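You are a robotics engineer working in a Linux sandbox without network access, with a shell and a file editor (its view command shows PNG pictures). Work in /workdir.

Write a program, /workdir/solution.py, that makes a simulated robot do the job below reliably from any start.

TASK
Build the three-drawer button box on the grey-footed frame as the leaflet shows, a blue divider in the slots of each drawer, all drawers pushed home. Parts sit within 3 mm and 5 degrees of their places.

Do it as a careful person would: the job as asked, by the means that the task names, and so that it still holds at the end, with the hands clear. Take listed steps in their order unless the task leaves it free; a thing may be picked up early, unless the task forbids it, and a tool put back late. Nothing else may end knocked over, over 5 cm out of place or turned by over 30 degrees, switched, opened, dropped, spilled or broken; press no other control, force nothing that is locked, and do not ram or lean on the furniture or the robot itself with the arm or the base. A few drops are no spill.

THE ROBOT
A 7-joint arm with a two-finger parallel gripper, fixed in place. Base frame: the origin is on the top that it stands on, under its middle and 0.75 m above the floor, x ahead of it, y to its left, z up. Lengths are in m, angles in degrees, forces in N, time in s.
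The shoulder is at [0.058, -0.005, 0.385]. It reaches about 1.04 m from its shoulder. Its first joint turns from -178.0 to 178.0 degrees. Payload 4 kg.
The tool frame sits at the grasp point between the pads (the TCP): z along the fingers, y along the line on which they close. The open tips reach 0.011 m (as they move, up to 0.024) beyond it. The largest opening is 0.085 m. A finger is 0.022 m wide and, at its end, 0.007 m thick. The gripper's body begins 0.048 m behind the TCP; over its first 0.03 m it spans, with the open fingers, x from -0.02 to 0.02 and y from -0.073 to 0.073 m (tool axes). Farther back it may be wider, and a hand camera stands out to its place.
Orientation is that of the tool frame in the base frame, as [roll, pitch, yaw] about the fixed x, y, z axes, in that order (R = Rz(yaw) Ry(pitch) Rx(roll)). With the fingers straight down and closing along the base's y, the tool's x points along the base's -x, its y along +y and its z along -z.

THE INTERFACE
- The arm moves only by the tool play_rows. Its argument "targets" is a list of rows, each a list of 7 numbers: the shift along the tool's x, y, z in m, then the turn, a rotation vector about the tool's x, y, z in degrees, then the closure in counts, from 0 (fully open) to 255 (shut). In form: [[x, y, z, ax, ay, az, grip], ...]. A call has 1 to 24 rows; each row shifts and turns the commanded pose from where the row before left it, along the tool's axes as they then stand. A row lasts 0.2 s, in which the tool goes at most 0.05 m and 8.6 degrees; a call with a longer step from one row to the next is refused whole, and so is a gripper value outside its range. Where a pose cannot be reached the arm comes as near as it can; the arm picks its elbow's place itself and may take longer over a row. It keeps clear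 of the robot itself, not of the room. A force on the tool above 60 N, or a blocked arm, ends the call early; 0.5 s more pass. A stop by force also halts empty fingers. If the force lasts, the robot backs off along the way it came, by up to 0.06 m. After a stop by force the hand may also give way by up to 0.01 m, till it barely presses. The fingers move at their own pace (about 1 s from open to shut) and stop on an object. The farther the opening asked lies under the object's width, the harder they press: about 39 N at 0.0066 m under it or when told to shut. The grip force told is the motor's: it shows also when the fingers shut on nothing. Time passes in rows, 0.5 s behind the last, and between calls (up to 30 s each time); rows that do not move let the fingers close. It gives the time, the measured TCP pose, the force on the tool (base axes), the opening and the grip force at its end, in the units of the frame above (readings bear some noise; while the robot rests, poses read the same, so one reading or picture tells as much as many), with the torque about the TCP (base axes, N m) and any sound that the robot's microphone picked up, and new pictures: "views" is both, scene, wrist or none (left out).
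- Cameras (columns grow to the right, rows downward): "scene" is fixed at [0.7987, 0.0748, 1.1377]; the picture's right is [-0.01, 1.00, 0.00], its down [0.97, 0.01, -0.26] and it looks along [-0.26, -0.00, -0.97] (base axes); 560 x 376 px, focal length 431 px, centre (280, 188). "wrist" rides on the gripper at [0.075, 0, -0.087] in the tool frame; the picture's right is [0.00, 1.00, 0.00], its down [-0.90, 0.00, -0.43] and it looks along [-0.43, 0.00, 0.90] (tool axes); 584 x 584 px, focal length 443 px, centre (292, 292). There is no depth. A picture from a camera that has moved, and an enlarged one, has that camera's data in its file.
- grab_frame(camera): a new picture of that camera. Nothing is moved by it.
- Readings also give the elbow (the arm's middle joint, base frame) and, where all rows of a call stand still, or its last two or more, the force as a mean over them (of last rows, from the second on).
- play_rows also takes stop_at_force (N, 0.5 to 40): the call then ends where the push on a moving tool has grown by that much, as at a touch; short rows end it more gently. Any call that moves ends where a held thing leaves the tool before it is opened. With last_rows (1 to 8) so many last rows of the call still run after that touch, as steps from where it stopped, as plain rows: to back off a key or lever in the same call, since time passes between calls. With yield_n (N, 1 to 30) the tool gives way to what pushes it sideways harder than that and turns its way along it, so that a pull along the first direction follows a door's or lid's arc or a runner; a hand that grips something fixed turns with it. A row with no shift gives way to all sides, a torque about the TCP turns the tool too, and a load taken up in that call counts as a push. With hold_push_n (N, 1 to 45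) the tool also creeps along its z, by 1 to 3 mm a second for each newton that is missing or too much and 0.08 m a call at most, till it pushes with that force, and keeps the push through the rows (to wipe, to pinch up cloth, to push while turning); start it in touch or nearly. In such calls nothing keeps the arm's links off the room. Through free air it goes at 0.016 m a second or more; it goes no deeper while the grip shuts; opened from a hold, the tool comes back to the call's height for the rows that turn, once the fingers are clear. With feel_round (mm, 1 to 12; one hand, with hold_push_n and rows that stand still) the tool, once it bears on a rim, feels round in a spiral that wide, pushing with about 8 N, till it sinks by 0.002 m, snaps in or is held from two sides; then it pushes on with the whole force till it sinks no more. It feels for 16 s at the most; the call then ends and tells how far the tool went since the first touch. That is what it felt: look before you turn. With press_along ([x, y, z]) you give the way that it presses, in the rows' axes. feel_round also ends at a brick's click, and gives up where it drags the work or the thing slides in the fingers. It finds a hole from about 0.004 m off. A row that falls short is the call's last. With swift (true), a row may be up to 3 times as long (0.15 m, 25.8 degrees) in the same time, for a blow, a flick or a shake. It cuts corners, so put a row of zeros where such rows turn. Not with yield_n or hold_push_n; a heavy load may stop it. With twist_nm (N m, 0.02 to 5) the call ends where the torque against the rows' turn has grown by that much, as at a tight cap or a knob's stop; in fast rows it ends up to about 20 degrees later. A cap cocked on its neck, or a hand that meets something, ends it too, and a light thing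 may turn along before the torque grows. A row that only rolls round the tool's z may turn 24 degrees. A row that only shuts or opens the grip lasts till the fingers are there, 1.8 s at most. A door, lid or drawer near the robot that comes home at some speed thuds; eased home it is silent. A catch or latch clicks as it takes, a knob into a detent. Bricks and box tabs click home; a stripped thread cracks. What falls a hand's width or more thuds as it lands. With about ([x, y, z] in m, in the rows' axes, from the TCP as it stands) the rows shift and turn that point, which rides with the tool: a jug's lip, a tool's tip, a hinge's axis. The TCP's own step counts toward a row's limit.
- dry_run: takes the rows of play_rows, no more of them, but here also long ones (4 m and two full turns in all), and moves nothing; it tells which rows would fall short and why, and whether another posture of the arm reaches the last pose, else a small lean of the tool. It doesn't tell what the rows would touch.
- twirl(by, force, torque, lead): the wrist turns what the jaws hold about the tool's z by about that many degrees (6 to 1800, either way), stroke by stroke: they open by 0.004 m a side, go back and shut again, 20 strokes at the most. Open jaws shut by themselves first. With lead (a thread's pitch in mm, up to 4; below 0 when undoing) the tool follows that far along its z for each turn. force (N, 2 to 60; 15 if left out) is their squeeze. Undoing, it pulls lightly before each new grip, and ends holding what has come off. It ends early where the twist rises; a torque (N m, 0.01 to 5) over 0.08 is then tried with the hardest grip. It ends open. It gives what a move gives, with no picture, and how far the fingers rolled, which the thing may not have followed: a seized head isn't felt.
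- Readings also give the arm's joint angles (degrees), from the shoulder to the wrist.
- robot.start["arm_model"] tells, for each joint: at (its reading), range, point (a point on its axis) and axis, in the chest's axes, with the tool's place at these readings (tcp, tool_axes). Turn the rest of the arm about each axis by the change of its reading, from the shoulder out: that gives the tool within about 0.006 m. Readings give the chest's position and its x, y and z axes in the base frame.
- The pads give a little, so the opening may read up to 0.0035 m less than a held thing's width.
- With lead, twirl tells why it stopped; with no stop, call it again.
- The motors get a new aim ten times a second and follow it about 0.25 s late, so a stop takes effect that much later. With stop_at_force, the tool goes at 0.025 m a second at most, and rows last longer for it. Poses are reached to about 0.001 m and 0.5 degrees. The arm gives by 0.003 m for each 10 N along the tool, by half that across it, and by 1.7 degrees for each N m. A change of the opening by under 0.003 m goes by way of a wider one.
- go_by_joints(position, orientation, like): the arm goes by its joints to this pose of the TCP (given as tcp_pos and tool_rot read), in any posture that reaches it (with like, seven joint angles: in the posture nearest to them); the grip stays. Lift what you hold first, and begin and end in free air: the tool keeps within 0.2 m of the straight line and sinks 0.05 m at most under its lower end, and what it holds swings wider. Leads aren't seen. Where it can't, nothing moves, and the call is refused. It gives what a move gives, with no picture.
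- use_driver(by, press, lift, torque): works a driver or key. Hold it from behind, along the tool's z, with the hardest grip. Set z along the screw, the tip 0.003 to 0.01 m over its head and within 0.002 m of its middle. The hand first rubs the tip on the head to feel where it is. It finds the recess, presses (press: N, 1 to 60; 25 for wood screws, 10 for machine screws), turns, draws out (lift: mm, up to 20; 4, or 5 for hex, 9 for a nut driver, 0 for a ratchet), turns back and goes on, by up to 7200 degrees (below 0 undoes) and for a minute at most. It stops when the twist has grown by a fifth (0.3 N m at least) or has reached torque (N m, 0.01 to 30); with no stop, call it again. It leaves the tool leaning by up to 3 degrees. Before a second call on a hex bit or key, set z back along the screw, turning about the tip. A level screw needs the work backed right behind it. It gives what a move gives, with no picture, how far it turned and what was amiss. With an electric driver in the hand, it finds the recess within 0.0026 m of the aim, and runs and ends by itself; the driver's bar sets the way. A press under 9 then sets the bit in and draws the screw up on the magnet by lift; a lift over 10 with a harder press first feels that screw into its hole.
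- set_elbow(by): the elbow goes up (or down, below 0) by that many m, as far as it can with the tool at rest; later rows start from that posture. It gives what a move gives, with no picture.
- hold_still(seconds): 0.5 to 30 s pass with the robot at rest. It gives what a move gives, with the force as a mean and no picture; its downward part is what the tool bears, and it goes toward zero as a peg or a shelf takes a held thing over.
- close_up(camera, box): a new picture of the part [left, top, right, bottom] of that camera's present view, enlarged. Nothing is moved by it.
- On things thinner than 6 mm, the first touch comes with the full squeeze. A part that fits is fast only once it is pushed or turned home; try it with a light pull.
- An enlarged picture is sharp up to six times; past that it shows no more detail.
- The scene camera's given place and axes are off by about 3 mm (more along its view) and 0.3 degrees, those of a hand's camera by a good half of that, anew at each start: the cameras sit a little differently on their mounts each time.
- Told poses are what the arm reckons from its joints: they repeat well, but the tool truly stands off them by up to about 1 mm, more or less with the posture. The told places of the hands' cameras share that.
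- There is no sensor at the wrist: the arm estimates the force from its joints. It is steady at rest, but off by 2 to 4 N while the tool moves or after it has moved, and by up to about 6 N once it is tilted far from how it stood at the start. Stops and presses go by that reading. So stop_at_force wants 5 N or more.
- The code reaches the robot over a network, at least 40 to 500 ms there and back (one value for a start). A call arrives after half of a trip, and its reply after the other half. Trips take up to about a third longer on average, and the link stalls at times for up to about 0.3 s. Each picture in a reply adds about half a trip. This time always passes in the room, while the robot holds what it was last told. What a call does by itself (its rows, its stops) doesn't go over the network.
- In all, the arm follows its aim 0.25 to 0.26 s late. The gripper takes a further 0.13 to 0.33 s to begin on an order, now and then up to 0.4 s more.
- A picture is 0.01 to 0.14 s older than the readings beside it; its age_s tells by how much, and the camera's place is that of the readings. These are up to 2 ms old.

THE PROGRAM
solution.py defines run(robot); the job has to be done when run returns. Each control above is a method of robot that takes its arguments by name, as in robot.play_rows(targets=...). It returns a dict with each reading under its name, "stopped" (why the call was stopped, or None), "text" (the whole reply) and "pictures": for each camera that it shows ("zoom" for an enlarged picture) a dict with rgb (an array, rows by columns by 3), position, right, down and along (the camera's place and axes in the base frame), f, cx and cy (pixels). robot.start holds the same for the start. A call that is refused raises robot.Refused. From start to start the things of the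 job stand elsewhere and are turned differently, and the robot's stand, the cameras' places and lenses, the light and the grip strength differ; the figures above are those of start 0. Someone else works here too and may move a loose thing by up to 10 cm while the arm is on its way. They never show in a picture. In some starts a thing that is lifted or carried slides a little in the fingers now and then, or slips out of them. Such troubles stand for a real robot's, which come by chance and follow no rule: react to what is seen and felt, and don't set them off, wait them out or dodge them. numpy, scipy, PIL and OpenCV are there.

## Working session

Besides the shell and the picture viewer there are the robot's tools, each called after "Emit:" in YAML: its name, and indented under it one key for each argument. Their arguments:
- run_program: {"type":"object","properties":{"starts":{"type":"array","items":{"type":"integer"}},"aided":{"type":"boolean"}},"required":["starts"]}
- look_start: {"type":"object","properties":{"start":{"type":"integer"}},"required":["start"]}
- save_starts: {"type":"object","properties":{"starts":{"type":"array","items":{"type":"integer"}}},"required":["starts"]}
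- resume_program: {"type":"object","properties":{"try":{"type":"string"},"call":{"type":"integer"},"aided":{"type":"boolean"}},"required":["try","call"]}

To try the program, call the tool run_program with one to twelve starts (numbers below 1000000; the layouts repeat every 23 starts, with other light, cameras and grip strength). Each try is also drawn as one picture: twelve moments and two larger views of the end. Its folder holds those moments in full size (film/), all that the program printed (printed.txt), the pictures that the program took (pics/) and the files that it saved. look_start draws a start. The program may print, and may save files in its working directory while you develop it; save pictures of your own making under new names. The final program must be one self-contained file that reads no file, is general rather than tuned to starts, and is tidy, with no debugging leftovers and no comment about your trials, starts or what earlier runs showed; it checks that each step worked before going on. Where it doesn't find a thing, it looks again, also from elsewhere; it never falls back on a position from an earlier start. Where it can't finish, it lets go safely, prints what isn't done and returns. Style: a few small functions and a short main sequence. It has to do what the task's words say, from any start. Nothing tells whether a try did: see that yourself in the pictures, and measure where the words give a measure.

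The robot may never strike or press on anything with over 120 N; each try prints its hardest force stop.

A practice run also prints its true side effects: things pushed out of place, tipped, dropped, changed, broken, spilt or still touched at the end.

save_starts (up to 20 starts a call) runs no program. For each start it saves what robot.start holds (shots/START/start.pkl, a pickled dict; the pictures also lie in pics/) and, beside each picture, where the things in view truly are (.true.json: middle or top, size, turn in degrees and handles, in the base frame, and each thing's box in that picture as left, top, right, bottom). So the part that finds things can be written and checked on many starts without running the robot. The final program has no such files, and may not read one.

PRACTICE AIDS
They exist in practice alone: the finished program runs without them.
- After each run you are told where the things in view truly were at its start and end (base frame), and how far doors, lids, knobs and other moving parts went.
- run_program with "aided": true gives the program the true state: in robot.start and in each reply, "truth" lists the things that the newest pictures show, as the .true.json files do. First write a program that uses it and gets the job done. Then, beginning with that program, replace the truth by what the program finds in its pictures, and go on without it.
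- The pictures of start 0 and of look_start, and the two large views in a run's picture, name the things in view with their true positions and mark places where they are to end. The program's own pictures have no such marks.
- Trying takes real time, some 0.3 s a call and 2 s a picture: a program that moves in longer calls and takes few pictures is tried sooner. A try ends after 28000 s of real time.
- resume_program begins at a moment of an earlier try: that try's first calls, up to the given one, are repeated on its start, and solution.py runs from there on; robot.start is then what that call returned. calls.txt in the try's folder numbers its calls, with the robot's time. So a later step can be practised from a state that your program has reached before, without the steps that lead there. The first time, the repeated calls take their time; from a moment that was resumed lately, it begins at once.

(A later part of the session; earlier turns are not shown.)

View /workdir/dev/a.png

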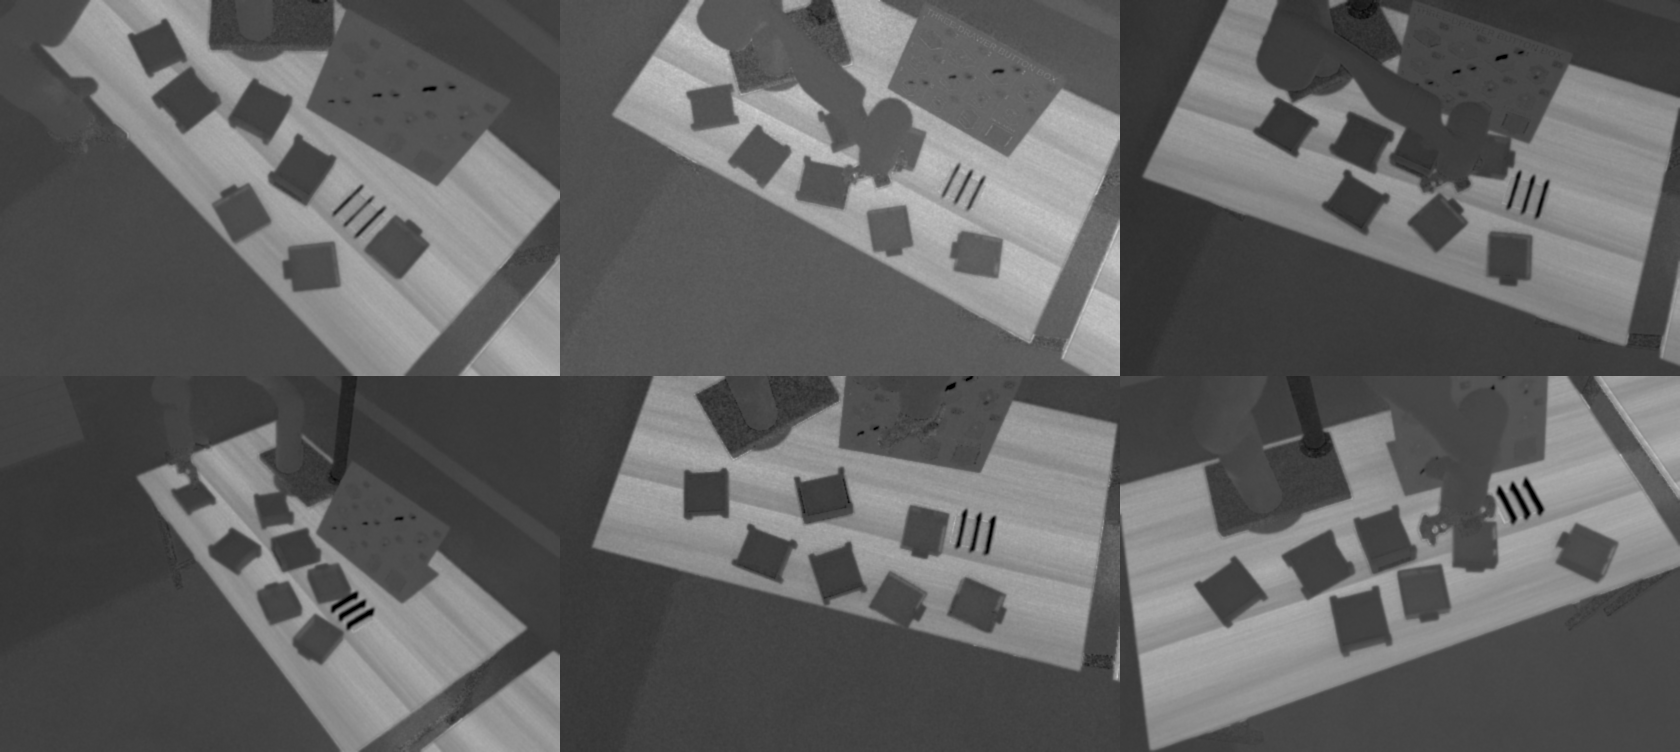

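```bash
cd /workdir; ls . dev runs; cat dev/base.py; cat dev/geo.py
```

```text
.:
dev
pics
runs
shots
solution.py
start0

dev:
a.png
b.png
base.py
c.png
col.py
e1.py
e2.py
e3.py
fit_d0.png
fit_d1.png
fit_d2.png
fit_d3.png
fit_d4.png
fit_d5.png
fit_d6.png
fit_d6_0.png
fit_d6_1.png
fit_d7.png
fit_d7_0.png
fit_d7_1.png
fit_d8.png
fit_d8_0.png
fit_d8_1.png
fit_d9.png
fit_d9_0.png
fit_d9_1.png
fit_g0.png
fit_g1.png
fit_g2.png
fit_g3.png
fit_g4.png
fit_g5.png
fit_g6.png
fit_g6_0.png
fit_g6_1.png
fit_t0.png
fit_t1.png
fit_t2.png
fit_t3.png
fit_t4.png
fit_v1.png
fit_v2.png
fit_v3.png
fit_v4.png
fit_w1.png
fit_w2.png
fit_w3.png
fit_w4.png
geo.py
geo_out.pkl
mont.py
ov0.png
ov1.png
ov2.png
ov3.png
overview.py
stand.py
stand2.py

runs:
002_start1
004_start0
005_start0
006_start0
007_start0
008_start0
import numpy as np, cv2, pickle, time
from scipy.spatial.transform import Rotation as Rot
def Rz(a): return Rot.from_euler('z',a,degrees=True).as_matrix()
def Ry(a): return Rot.from_euler('y',a,degrees=True).as_matrix()
def Rx(a): return Rot.from_euler('x',a,degrees=True).as_matrix()
def pose(R=None,p=(0,0,0)):
    T=np.eye(4)
    if R is not None: T[:3,:3]=R
    T[:3,3]=p
    return T
def tool_of(r): return pose(Rot.from_euler('xyz',r['tool_rot'],degrees=True).as_matrix(),r['tcp_pos'])
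DOWN=np.diag([-1.,1,-1])
LOG=[]
class Arm:
    def __init__(s,robot):
        s.r=robot; s.last=robot.start; s.grip=0
    @property
    def T(s): return tool_of(s.last)
    def rows(s,A,B,step=0.04,turn=7,grip=None):
        g=s.grip if grip is None else grip
        rv=Rot.from_matrix(A[:3,:3].T@B[:3,:3]).as_rotvec(degrees=True)
        d=B[:3,3]-A[:3,3]
        n=max(1,int(np.ceil(max(np.linalg.norm(d)/step,np.linalg.norm(rv)/turn))))
        out=[];R=A[:3,:3]
        for i in range(n):
            out.append([*map(float,R.T@d/n),*map(float,rv/n),int(g)])
            R=R@Rot.from_rotvec(rv/n,degrees=True).as_matrix()
        return out
    def move(s,B,step=0.04,turn=7,grip=None,**kw):
        if grip is not None: s.grip=grip
        rows=s.rows(s.T,B,step,turn)
        for i in range(0,len(rows),24):
            s.last=s.r.play_rows(targets=rows[i:i+24],**kw)
            if s.last['stopped']: print('STOP',s.last['stopped']); break
        return s.last
    def joints(s,B,like=None):
        kw={} if like is None else {'like':list(like)}
        s.last=s.r.go_by_joints(position=[float(x) for x in B[:3,3]],orientation=[float(x) for x in Rot.from_matrix(B[:3,:3]).as_euler('xyz',degrees=True)],**kw)
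        return s.last
    def setgrip(s,g):
        s.grip=g; s.last=s.r.play_rows(targets=[[0,0,0,0,0,0,int(g)]]); return s.last
    def shot(s,name,cam='wrist',box=None):
        r=s.r.grab_frame(camera=cam) if box is None else s.r.close_up(camera=cam,box=box)
        p=r['pictures'][cam if box is None else 'zoom']
        cv2.imwrite(name+'.png',p['rgb'][...,::-1])
        pickle.dump({'pic':p,'r':{k:v for k,v in s.last.items() if k!='pictures'},'truth':r.get('truth')},open(name+'.pkl','wb'))
        return r
CAM=np.array([0.075,0,-0.087]); ALONG=np.array([-0.43,0,0.903])
def look(target,dist,yaw,lean=0):
    R=Rz(yaw)@DOWN@Ry(lean)
    return pose(R,np.array(target)-R@(ALONG*dist+CAM))
import numpy as np, cv2, pickle, glob, sys
from scipy.spatial.transform import Rotation as Rot
from scipy.ndimage import map_coordinates
sys.path.insert(0,'dev')
from base import *
D0=dict(xo=.070,yo=.060,xi=.056,xw=.060,yp=.046,yb=.057,H=.050,t=.004,fz=.008,fx=.074,fy0=-.060,fy1=.064,
 TH=.026,tt=.004,tyb=.057,txw=.060,txi=.056,
 dx=.055,dy=.058,dH=.043,dw=.003,dt=.003,hx=.022,hy=.018,hz=.031,ht=.003,hl=.016,rx0=.0018,rx1=.0047,rl=.006,rz=.030,
 vx=.0015,vy=.0545,vH=.038,vz=.006,bx=.055,by=.04,bz=.018)
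def B(x0,x1,y0,y1,z0,z1): return [[min(x0,x1),min(y0,y1),z0],[max(x0,x1),max(y0,y1),z1]]
def boxes(kind,d):
    g=type('G',(),d); o=[]
    if kind in('frame','base'):
        z=g.fz if kind=='base' else 0
        for s in(1,-1):
            for u in (1,-1): o.append(B(s*g.xi,s*g.xo,u*g.yp,u*g.yo,z,z+g.H))
            o.append(B(s*g.xi,s*g.xw,-g.yp,g.yp,z,z+g.H))
        o.append(B(-g.xi,g.xi,g.yb,g.yo,z,z+g.H))
        o.append(B(-g.xi,g.xi,-g.yo,g.yb,z,z+g.t))
        if kind=='base': o.append(B(-g.fx,g.fx,g.fy0,g.fy1,0,z))
    if kind=='tray':
        for s in(1,-1):
            for u in (1,-1): o.append(B(s*g.txi,s*g.xo,u*g.yp,u*g.yo,0,g.TH))
            o.append(B(s*g.txi,s*g.txw,-g.yp,g.yp,0,g.TH))
            o.append(B(-g.txi,g.txi,s*g.tyb,s*g.yo,0,g.TH))
        o.append(B(-g.txi,g.txi,-g.tyb,g.tyb,0,g.tt))
    if kind=='drawer':
        for s in(1,-1):
            o.append(B(s*(g.dx-g.dw),s*g.dx,-g.dy,g.dy,0,g.dH))
            o.append(B(-g.dx+g.dw,g.dx-g.dw,s*(g.dy-g.dw),s*g.dy,0,g.dH))
            for u in(1,-1): o.append(B(u*g.rx0,u*g.rx1,s*(g.dy-g.dw),s*(g.dy-g.dw-g.rl),g.dt,g.rz))
        o.append(B(-g.dx+g.dw,g.dx-g.dw,-g.dy+g.dw,g.dy-g.dw,0,g.dt))
        o.append(B(-g.hx,g.hx,-g.dy,-g.dy-g.hy+g.ht,g.hz-g.ht,g.hz))
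        o.append(B(-g.hx,g.hx,-g.dy-g.hy+g.ht,-g.dy-g.hy,g.hz-g.hl,g.hz))
    if kind=='rack':
        for k in(-1,0,1): o.append(B(k*.04-g.vx,k*.04+g.vx,-g.vy,g.vy,g.vz,g.vz+g.vH))
        o.append(B(-g.bx,g.bx,-g.by,g.by,0,g.bz))
    return np.array(o)
def inside(P,bx,e=0): return ((P[:,None]>bx[:,0]-e)&(P[:,None]<bx[:,1]+e)).all(2).any(1)
def samples(bx,step=0.004):
    I=[];F=[];A=[]
    for i,(lo,hi) in enumerate(bx):
        for ax in range(3):
            L=hi[ax]-lo[ax]
            if L<0.005: continue
            n=max(1,int((L-0.002)/step)); a,b=[k for k in range(3) if k!=ax]
            for u in(0,1):
                for v in(0,1):
                    for k in range(n):
                        f=np.zeros(3); f[ax]=(0.001+(k+.5)/n*(L-0.002))/L; f[a]=u; f[b]=v
                        I.append(i);F.append(f);A.append(ax)
    I,F,A=map(np.array,(I,F,A))
    P=bx[I,0]+F*(bx[I,1]-bx[I,0]); E=np.eye(3)
    cnt=sum(inside(P+1e-4*(u*E[(A+1)%3]+v*E[(A+2)%3]),bx).astype(int) for u in(1,-1) for v in(1,-1))
    k=cnt%2==1
    return I[k],F[k],A[k]
def hidden(P,eye,bx):
    d=eye-P; d=np.where(abs(d)<1e-9,1e-9,d)
    t0=(bx[:,0]+1e-4-P[:,None])/d[:,None]; t1=(bx[:,1]-1e-4-P[:,None])/d[:,None]
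    a=np.minimum(t0,t1).max(2); b=np.maximum(t0,t1).min(2)
    return ((a<b)&(b>0)&(a<1)).any(1)
def camT(p):
    R=np.array([p['right'],p['down'],p['along']]).T; u,_,v=np.linalg.svd(R)
    return pose(u@v,p['position'])
def expo(v): return pose(Rot.from_rotvec(v[3:]).as_matrix(),v[:3])
def prj(p,M,P):
    Q=P@M[:3,:3].T+M[:3,3]
    return Q[:,:2]/Q[:,2:]*p['f']+[p['cx']-.5,p['cy']-.5]
def prep(p):
    z=max(1,p['f']/443)
    im=cv2.GaussianBlur(np.log(p['rgb'].astype(np.float32)+12),(0,0),0.7*z**.5)
    return im
def measure(im,uv,n,R):
    s=np.arange(-R-1,R+1.01,.5); t=np.c_[-n[:,1],n[:,0]]
    acc=0
    for k in(-1.5,0,1.5):
        xy=(uv+k*t)[:,None]+s[None,:,None]*n[:,None]
        acc=acc+cv2.remap(im,xy[...,0].astype(np.float32),xy[...,1].astype(np.float32),cv2.INTER_LINEAR,borderMode=cv2.BORDER_REPLICATE)/3
    g=acc[:,2:]-acc[:,:-2]; s=s[1:-1]
    L=g.mean(2); C=g[...,0]-g[...,2]
    m=np.sqrt(L**2+C**2)
    pk=(m[:,1:-1]>=m[:,2:])&(m[:,1:-1]>m[:,:-2])
    sc=np.where(pk,np.minimum(m[:,1:-1],.06)*np.exp(-.5*(s[1:-1]/(.6*R))**2),0)
    j=sc.argmax(1)+1; i=np.arange(len(j))
    a,b,c=m[i,j-1],m[i,j],m[i,j+1]
    off=s[j]+.25*(a-c)/np.minimum(a-2*b+c,-1e-9)
    return off,np.where(pk.any(1),b,0)
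views=[]
for f in sorted(glob.glob('runs/005_start0/*.pkl')+glob.glob('runs/006_start0/[dg]*.pkl')):
    n=f.split('/')[-1][:-4]
    if n.startswith('g7'): continue
    d=pickle.load(open(f,'rb')); views.append((n,d['pic'],prep(d['pic']),camT(d['pic']),tool_of(d['r'])))
parts={'g':('base',[.453,.131,-33]),'d':('drawer',[.565+.009*np.sin(np.radians(59)),-.033+.009*np.cos(np.radians(59)),-59]),'w':('frame',[.282,.015,152]),'t':('tray',[.077,-.293,-152]),'v':('rack',[.564,.278,45])}
keys=list(D0); pk=list(parts); vn=sorted(set(v[0][:2] for v in views))
x0=np.r_[[D0[k] for k in keys],np.concatenate([[p[1][0],p[1][1],np.radians(p[1][2])] for p in parts.values()]),np.zeros(6),np.zeros(6*len(vn))]
sig=np.r_[[.003]*len(keys),[.002,.002,.01]*len(pk),[.002]*3,[.003]*3,([.003]*3+[.003]*3)*len(vn)]
x=x0.copy(); nk=len(keys); ic=nk+3*len(pk)
def setup(x,v):
    kind=parts[v[0][0]][0]; j=nk+3*pk.index(v[0][0]); iv=ic+6+6*vn.index(v[0][:2])
    bx=boxes(kind,dict(zip(keys,x[:nk])))
    M=np.linalg.inv(v[3]@expo(x[ic:ic+6]+x[iv:iv+6]))@pose(Rz(np.degrees(x[j+2])),[x[j],x[j+1],0])
    return bx,M,list(range(nk))+list(range(j,j+3))+list(range(ic,ic+6))+list(range(iv,iv+6))
for v in views:
    if len(v[0])>2: continue
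    p=v[1]; bx,M,idx=setup(x,v); I,F,A=samples(bx); P=bx[I,0]+F*(bx[I,1]-bx[I,0])
    ok=~hidden(P,np.linalg.inv(M)[:3,3],bx); P=P[ok];A=A[ok]
    uv=prj(p,M,P); t=prj(p,M,P+1e-4*np.eye(3)[A])-uv; t/=np.linalg.norm(t,axis=1)[:,None]; n=np.c_[-t[:,1],t[:,0]]
    gx=cv2.Sobel(v[2],-1,1,0)/8; gy=cv2.Sobel(v[2],-1,0,1)/8
    g=np.stack(np.meshgrid(np.arange(-6,6.1,.4),np.arange(-6,6.1,.4),np.arange(-4,4.1,2)),-1).reshape(-1,3)*1e-3
    Q=(P@M[:3,:3].T+M[:3,3])[None]-g[:,None]; U=(Q[...,:2]/Q[...,2:]*p['f']+291.5).astype(np.float32)
    G=cv2.remap(gx,U[...,0],U[...,1],1)*n[:,:1]+cv2.remap(gy,U[...,0],U[...,1],1)*n[:,1:]
    sc=np.tanh(np.sqrt(G.mean(2)**2+(G[...,0]-G[...,2])**2)/.04).mean(1)
    x[idx[-6:-3]]=g[sc.argmax()]
for it,R in enumerate([3,3,3,3,3,3,2.5,2.5,2,2,2,2]):
    Hh=np.diag(1/sig**2); gg=(x0-x)/sig**2; rs=[]
    if it<3:
        Hh[:nk,:nk]+=np.eye(nk)*1e12
    for v in views:
        p=v[1]; z=max(1,p['f']/443)
        if z>1 and it<5: continue
        bx,M,idx=setup(x,v); I,F,A=samples(bx,0.004 if z==1 else 0.002)
        P=bx[I,0]+F*(bx[I,1]-bx[I,0])
        uv=prj(p,M,P); t=prj(p,M,P+1e-4*np.eye(3)[A])-uv; t/=np.linalg.norm(t,axis=1)[:,None]; n=np.c_[-t[:,1],t[:,0]]
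        ok=~hidden(P,np.linalg.inv(M)[:3,3],bx)&(uv>5).all(1)&(uv<579).all(1)
        I,F,uv,n=I[ok],F[ok],uv[ok],n[ok]
        if not len(I): continue
        off,st=measure(v[2],uv,n,R*z)
        w=(st>0.015/z)*np.minimum(st*z/.05,1)/(1+(off/(R*z/3))**2)**2/(1.0*z)**2
        J=[]
        for k in idx:
            y=x.copy(); y[k]+=1e-6; b2,M2,_=setup(y,v)
            J.append(((prj(p,M2,b2[I,0]+F*(b2[I,1]-b2[I,0]))-uv)*n).sum(1)/1e-6)
        J=np.array(J).T
        Hh[np.ix_(idx,idx)]+=J.T@(J*w[:,None]); gg[idx]+=J.T@(w*off); rs.append(np.median(abs(off[st>.03/z]))/z)
        if it==11:
            im=cv2.resize(p['rgb'][...,::-1],None,fx=2,fy=2,interpolation=cv2.INTER_CUBIC)
            for a,o,s in zip(uv,off,st): cv2.circle(im,tuple(np.round((a*2+.5)*4).astype(int)),5,(0,255,0) if abs(o)<.6*z and s>.015/z else (0,0,255),-1,cv2.LINE_AA,2)
            cv2.imwrite(f'dev/fit_{v[0]}.png',im)
    x+=np.linalg.solve(Hh,gg); print(it,np.round(np.mean(rs),3))
sd=np.sqrt(np.diag(np.linalg.inv(Hh)))
print({k:f'{a*1e3:.2f}+-{b*1e3:.2f}' for k,a,b in zip(keys,x,sd)})
print(np.round(x[nk:ic].reshape(-1,3)*[1e3,1e3,57.296],2)); print('cam',np.round(x[ic:ic+6]*1e3,2))
for i,n in enumerate(vn): print(n,np.round(x[ic+6+6*i:ic+12+6*i]*1e3,2))
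print(np.round(np.linalg.inv(views[0][4])@views[0][3],4))

print('true cam in tool, told cam in tool')
out=[]
for v in views:
    if len(v[0])>2: continue
    iv=ic+6+6*vn.index(v[0][:2]); C=v[3]@expo(x[ic:ic+6]+x[iv:iv+6])
    bx,M,idx=setup(x,v)
    out.append((v[0],v[3],v[4],M))
    print(v[0],np.round((np.linalg.inv(v[4])@C)[:3,3]*1e3,1),np.round((np.linalg.inv(v[4])@v[3])[:3,3]*1e3,1), np.round((C[:3,3]-v[3][:3,3])*1e3,1))
pickle.dump(out,open('dev/geo_out.pkl','wb'))
```

```bash
cd /workdir; cat dev/e3.py; cat shots/0/pics/000_scene.true.json | head -c 5000; python3 -c "
import pickle
s=pickle.load(open('shots/0/start.pkl','rb'))
for k,v in s.items():
    if k=='pictures':
        for c,p in v.items(): print(c,{kk:(vv.shape if hasattr(vv,'shape') else vv) for kk,vv in p.items()})
    else: print(k,v)
"
```

```text
def run(robot):
    a=Arm(robot)
    def still(n=1,**kw):
        a.last=robot.play_rows(targets=[[0,0,0,0,0,0,a.grip]]*n,**kw); return a.last
    def rep(t): print(t,a.last['clock'],a.last['tcp_pos'],a.last['tool_rot'],a.last['force'],a.last['ft_torque'],a.last['gripper_width'],a.last['grasp_force'],a.last['joint angles'],a.last['stopped'])
    # commanded pose persistence and settling
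    rep('start')
    # gripper seen from the side
    sc=robot.start['pictures']['scene']
    B=pose(Rz(0)@DOWN@Ry(-78),[0.78,0.05,0.5])
    a.joints(B); rep('flat')
    def proj(p,X):
        d=np.array(X)-p['position']; z=d@p['along']
        return p['cx']+p['f']*(d@p['right'])/z, p['cy']+p['f']*(d@p['down'])/z
    u,v=proj(sc,[0.68,0.05,0.52]); box=[int(u-100),int(v-90),int(u+100),int(v+90)]
    for g in [0,100,150,180,200,215,230,255]:
        a.setgrip(g); still(); rep(f'grip{g}')
        if g in (0,200,255): a.shot(f'side{g}','scene',box); a.shot(f'fing{g}')
    a.move(B@pose(Rz(90))); still(); rep('rolled'); a.shot('side_r','scene',box)
    a.setgrip(0)
    def part(x,y,yaw): return pose(Rz(yaw),[x,y,0])
    def grasp(name,P,at,dirn,op=190,lean=0):
        G=P@pose(Rz(dirn)@DOWN@Ry(lean),at)
        up=pose(None,[0,0,.12])@G
        a.joints(pose(None,[0,0,.2])@G); a.setgrip(op); a.move(pose(None,[0,0,.04])@G); still(); a.shot(name+'_pre')
        a.move(G,step=.01,stop_at_force=8); still(); rep(name+' down'); a.shot(name+'_at')
        a.setgrip(255); still(); rep(name+' shut'); print(a.last['text'])
        a.move(up,step=.02); still(3); rep(name+' up'); a.shot(name+'_held')
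        u,v=proj(sc,up[:3,3]); a.shot(name+'_scene','scene',[int(u-50),int(v-50),int(u+50),int(v+50)])
        a.move(pose(None,[0,0,.01])@G,step=.02); a.move(G,step=.005); rep(name+' back'); a.setgrip(op); a.move(pose(None,[0,0,.2])@G); rep(name+' off')
    D=part(.5723,-.0279,-58.84)
    grasp('dfront',D,[0.037,-0.0565,0.046],0,200)
    grasp('dhandle',D,[0,-0.0715,0.034],-90,70)
    F=part(.2826,.0153,151.9)
    grasp('fside',F,[-0.058,0,0.05],90,200)
    grasp('fback',F,[0,0.0585,0.05],180,200)
    V=part(.5638,.278,45.1)
    grasp('div',V,[0,0,0.048],-90,200)
{"time_s": 0.0, "things": [{"name": "grey-footed drawer frame", "centre": [0.453, 0.131, 0.033], "size": [0.148, 0.124, 0.066], "yaw": -33.0, "tilt": 0, "foot_top_z": [0.0, 0.066], "box": [268, 134, 336, 207]}, {"name": "white drawer frame", "centre": [0.282, 0.015, 0.029], "size": [0.14, 0.12, 0.058], "yaw": 152.0, "tilt": 0, "foot_top_z": [0.0, 0.058], "box": [229, 79, 292, 145]}, {"name": "white drawer frame", "centre": [0.251, -0.193, 0.029], "size": [0.14, 0.12, 0.058], "yaw": 133.0, "tilt": 0, "foot_top_z": [0.0, 0.058], "box": [152, 67, 221, 134]}, {"name": "white top tray", "centre": [0.077, -0.293, 0.013], "size": [0.14, 0.12, 0.026], "yaw": -152.0, "tilt": 0, "foot_top_z": [0.0, 0.026], "box": [128, 19, 187, 78]}, {"name": "frosted drawer", "centre": [0.649, 0.378, 0.022], "size": [0.11, 0.134, 0.043], "yaw": -132.0, "tilt": 0, "foot_top_z": [0.0, 0.043], "box": [364, 216, 430, 279]}, {"name": "blue divider", "centre": [0.535, 0.25, 0.025], "size": [0.003, 0.109, 0.038], "yaw": 45.0, "tilt": 0, "foot_top_z": [0.006, 0.044], "box": [332, 185, 363, 217]}, {"name": "frosted drawer", "centre": [0.565, -0.033, 0.022], "size": [0.11, 0.134, 0.043], "yaw": -59.0, "tilt": 0, "foot_top_z": [0.0, 0.043], "box":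 [213, 184, 271, 244]}, {"name": "blue divider", "centre": [0.564, 0.278, 0.025], "size": [0.003, 0.109, 0.038], "yaw": 45.0, "tilt": 0, "foot_top_z": [0.006, 0.044], "box": [343, 196, 374, 227]}, {"name": "frosted drawer", "centre": [0.709, 0.15, 0.022], "size": [0.11, 0.134, 0.043], "yaw": 7.0, "tilt": 0, "foot_top_z": [0.0, 0.043], "box": [283, 242, 340, 292]}, {"name": "blue divider", "centre": [0.592, 0.306, 0.025], "size": [0.003, 0.109, 0.038], "yaw": 45.0, "tilt": 0, "foot_top_z": [0.006, 0.044], "box": [354, 207, 386, 238]}]}stopped None
text clock: 0.0
tcp_pos: [0.4756, -0.3124, 0.2696]
tool_rot: [180.0, -0.1, -180.0]
force: [0.0, 0.0, 0.0]
ft_torque: [0.0, 0.0, 0.0]
gripper_width: 0.0853
grasp_force: 0.1
joint angles: [-26.6, 35.7, 17.5, 83.5, -11.3, 62.5, -133.8]
elbow: [0.2791, -0.1159, 0.7251]
chest position: [-0.0, 0.0001, 0.3848]
chest axes: [[1.0, 0.0, 0.0], [0.0, 1.0, 0.0], [0.0, 0.0, 1.0]]
clock 0.0
tcp_pos [0.4756, -0.3124, 0.2696]
tool_rot [180.0, -0.1, -180.0]
force [0.0, 0.0, 0.0]
ft_torque [0.0, 0.0, 0.0]
gripper_width 0.0853
grasp_force 0.1
joint angles [-26.6, 35.7, 17.5, 83.5, -11.3, 62.5, -133.8]
elbow [0.2791, -0.1159, 0.7251]
chest position [-0.0, 0.0001, 0.3848]
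chest axes [[1.0, 0.0, 0.0], [0.0, 1.0, 0.0], [0.0, 0.0, 1.0]]
scene {'position': (3,), 'right': (3,), 'down': (3,), 'along': (3,), 'f': 431.4, 'cx': 280.0, 'cy': 188.0, 'age_s': 0.034, 'rgb': (376, 560, 3)}
wrist {'position': (3,), 'right': (3,), 'down': (3,), 'along': (3,), 'f': 442.6, 'cx': 292.0, 'cy': 292.0, 'age_s': 0.054, 'rgb': (584, 584, 3)}
arm_model {'at': [-26.56, 35.71, 17.48, 83.51, -11.31, 62.55, -133.81], 'range': [[-175.0, 175.0], [-126.0, 126.0], [-175.0, 175.0], [2.0, 145.0], [-175.0, 175.0], [-117.0, 117.0], [-175.0, 175.0]], 'point': [[0.06, 0.0, -0.1283], [0.0576, -0.0048, 0.0], [0.1646, -0.0654, 0.1709], [0.2785, -0.1156, 0.3406], [0.4106, -0.2443, 0.2433], [0.4757, -0.3121, 0.1944], [0.4757, -0.3121, 0.027]], 'axis': [[0.0, 0.0, 1.0], [0.4471, 0.8945, 0.0], [-0.5221, 0.2609, -0.812], [0.6446, 0.7441, -0.1753], [-0.6139, 0.6405, 0.4614], [0.7215, 0.6925, -0.0014], [0.0013, 0.0007, 1.0]], 'slides': [False, False, False, False, False, False, False], 'tcp': [0.4755, -0.3122, -0.1151], 'tool_axes': [[-1.0, -0.0002, 0.0013], [-0.0002, 1.0, -0.0007], [-0.0013, -0.0007, -1.0]]}
```

View /workdir/start0/pics/000_scene.png

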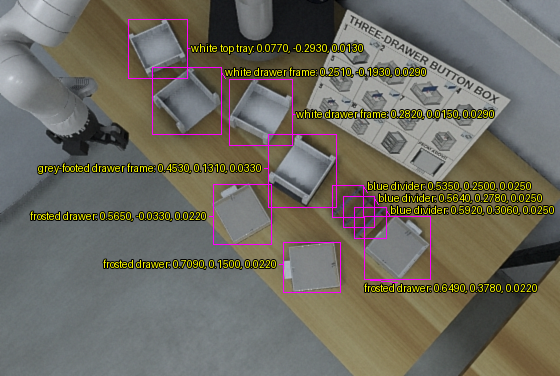

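```bash
cd /workdir; cat dev/mont.py dev/overview.py; python3 dev/mont.py dev/a.png 4 0.85 $(for i in 1 2 3 4 5 6 7 8 9 10 11 12; do echo shots/$i/pics/000_scene.png; done); python3 dev/mont.py dev/b.png 4 0.85 $(for i in 13 14 15 16 17 18 19 20 21 22 23 24; do echo shots/$i/pics/000_scene.png; done); ls runs/005_start0 runs/008_start0
```

```text
import sys,cv2,numpy as np
out=sys.argv[1]; cols=int(sys.argv[2]); sc=float(sys.argv[3])
a=[]
for f in sys.argv[4:]:
    im=cv2.imread(f)
    if im is None: print('missing',f); continue
    if sc!=1: im=cv2.resize(im,None,fx=sc,fy=sc,interpolation=cv2.INTER_AREA if sc<1 else cv2.INTER_CUBIC)
    cv2.putText(im,f.split('/')[-1],(4,14),0,0.5,(0,0,255),1)
    a.append(im)
H=max(i.shape[0] for i in a);W=max(i.shape[1] for i in a)
a=[np.pad(i,((0,H-i.shape[0]),(0,W-i.shape[1]),(0,0))) for i in a]
while len(a)%cols: a.append(a[0]*0)
cv2.imwrite(out,np.vstack([np.hstack(a[i:i+cols]) for i in range(0,len(a),cols)]))
import pickle,json,numpy as np,cv2
ims=[]
for s in range(24):
    d=pickle.load(open(f'shots/{s}/start.pkl','rb'))
    p=d['pictures']['scene']
    t=json.load(open(f'shots/{s}/pics/000_scene.true.json'))
    print(s,p['position'],p['along'],p['f'],d['tcp_pos'],d['tool_rot'],d['pictures']['wrist']['f'])
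    print('   ',' | '.join(f"{x['name'][:7]} {x['centre'][0]:.2f},{x['centre'][1]:.2f} {x['yaw']:.0f}" for x in t['things']))
    print('   ',set((x['name'],tuple(x['size'])) for x in t['things']))
    im=p['rgb'].copy(); cv2.putText(im,str(s),(5,20),0,0.7,(255,0,0),2)
    ims.append(im)
for k in range(4):
    m=np.vstack([np.hstack(ims[k*6+r*3:k*6+r*3+3]) for r in range(2)])
    cv2.imwrite(f'dev/ov{k}.png',m[...,::-1])
runs/005_start0:
calls.txt
d0.pkl
d0.png
d1.pkl
d1.png
d2.pkl
d2.png
d3.pkl
d3.png
d4.pkl
d4.png
d5.pkl
d5.png
film
film.png
g0.pkl
g0.png
g1.pkl
g1.png
g2.pkl
g2.png
g3.pkl
g3.png
g4.pkl
g4.png
g5.pkl
g5.png
pics
printed.txt
solution.py
t0.pkl
t0.png
t1.pkl
t1.png
t2.pkl
t2.png
t3.pkl
t3.png
t4.pkl
t4.png
v1.pkl
v1.png
v2.pkl
v2.png
v3.pkl
v3.png
v4.pkl
v4.png
w1.pkl
w1.png
w2.pkl
w2.png
w3.pkl
w3.png
w4.pkl
w4.png

runs/008_start0:
calls.txt
dfront_at.pkl
dfront_at.png
dfront_held.pkl
dfront_held.png
dfront_pre.pkl
dfront_pre.png
dfront_scene.pkl
dfront_scene.png
dhandle_at.pkl
dhandle_at.png
dhandle_held.pkl
dhandle_held.png
dhandle_pre.pkl
dhandle_pre.png
dhandle_scene.pkl
dhandle_scene.png
div_at.pkl
div_at.png
div_held.pkl
div_held.png
div_pre.pkl
div_pre.png
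div_scene.pkl
div_scene.png
fback_at.pkl
fback_at.png
fback_held.pkl
fback_held.png
fback_pre.pkl
fback_pre.png
fback_scene.pkl
fback_scene.png
film
film.png
fing0.pkl
fing0.png
fing200.pkl
fing200.png
fing255.pkl
fing255.png
fside_at.pkl
fside_at.png
fside_held.pkl
fside_held.png
fside_pre.pkl
fside_pre.png
fside_scene.pkl
fside_scene.png
pics
printed.txt
side0.pkl
side0.png
side200.pkl
side200.png
side255.pkl
side255.png
side_r.pkl
side_r.png
solution.py
```

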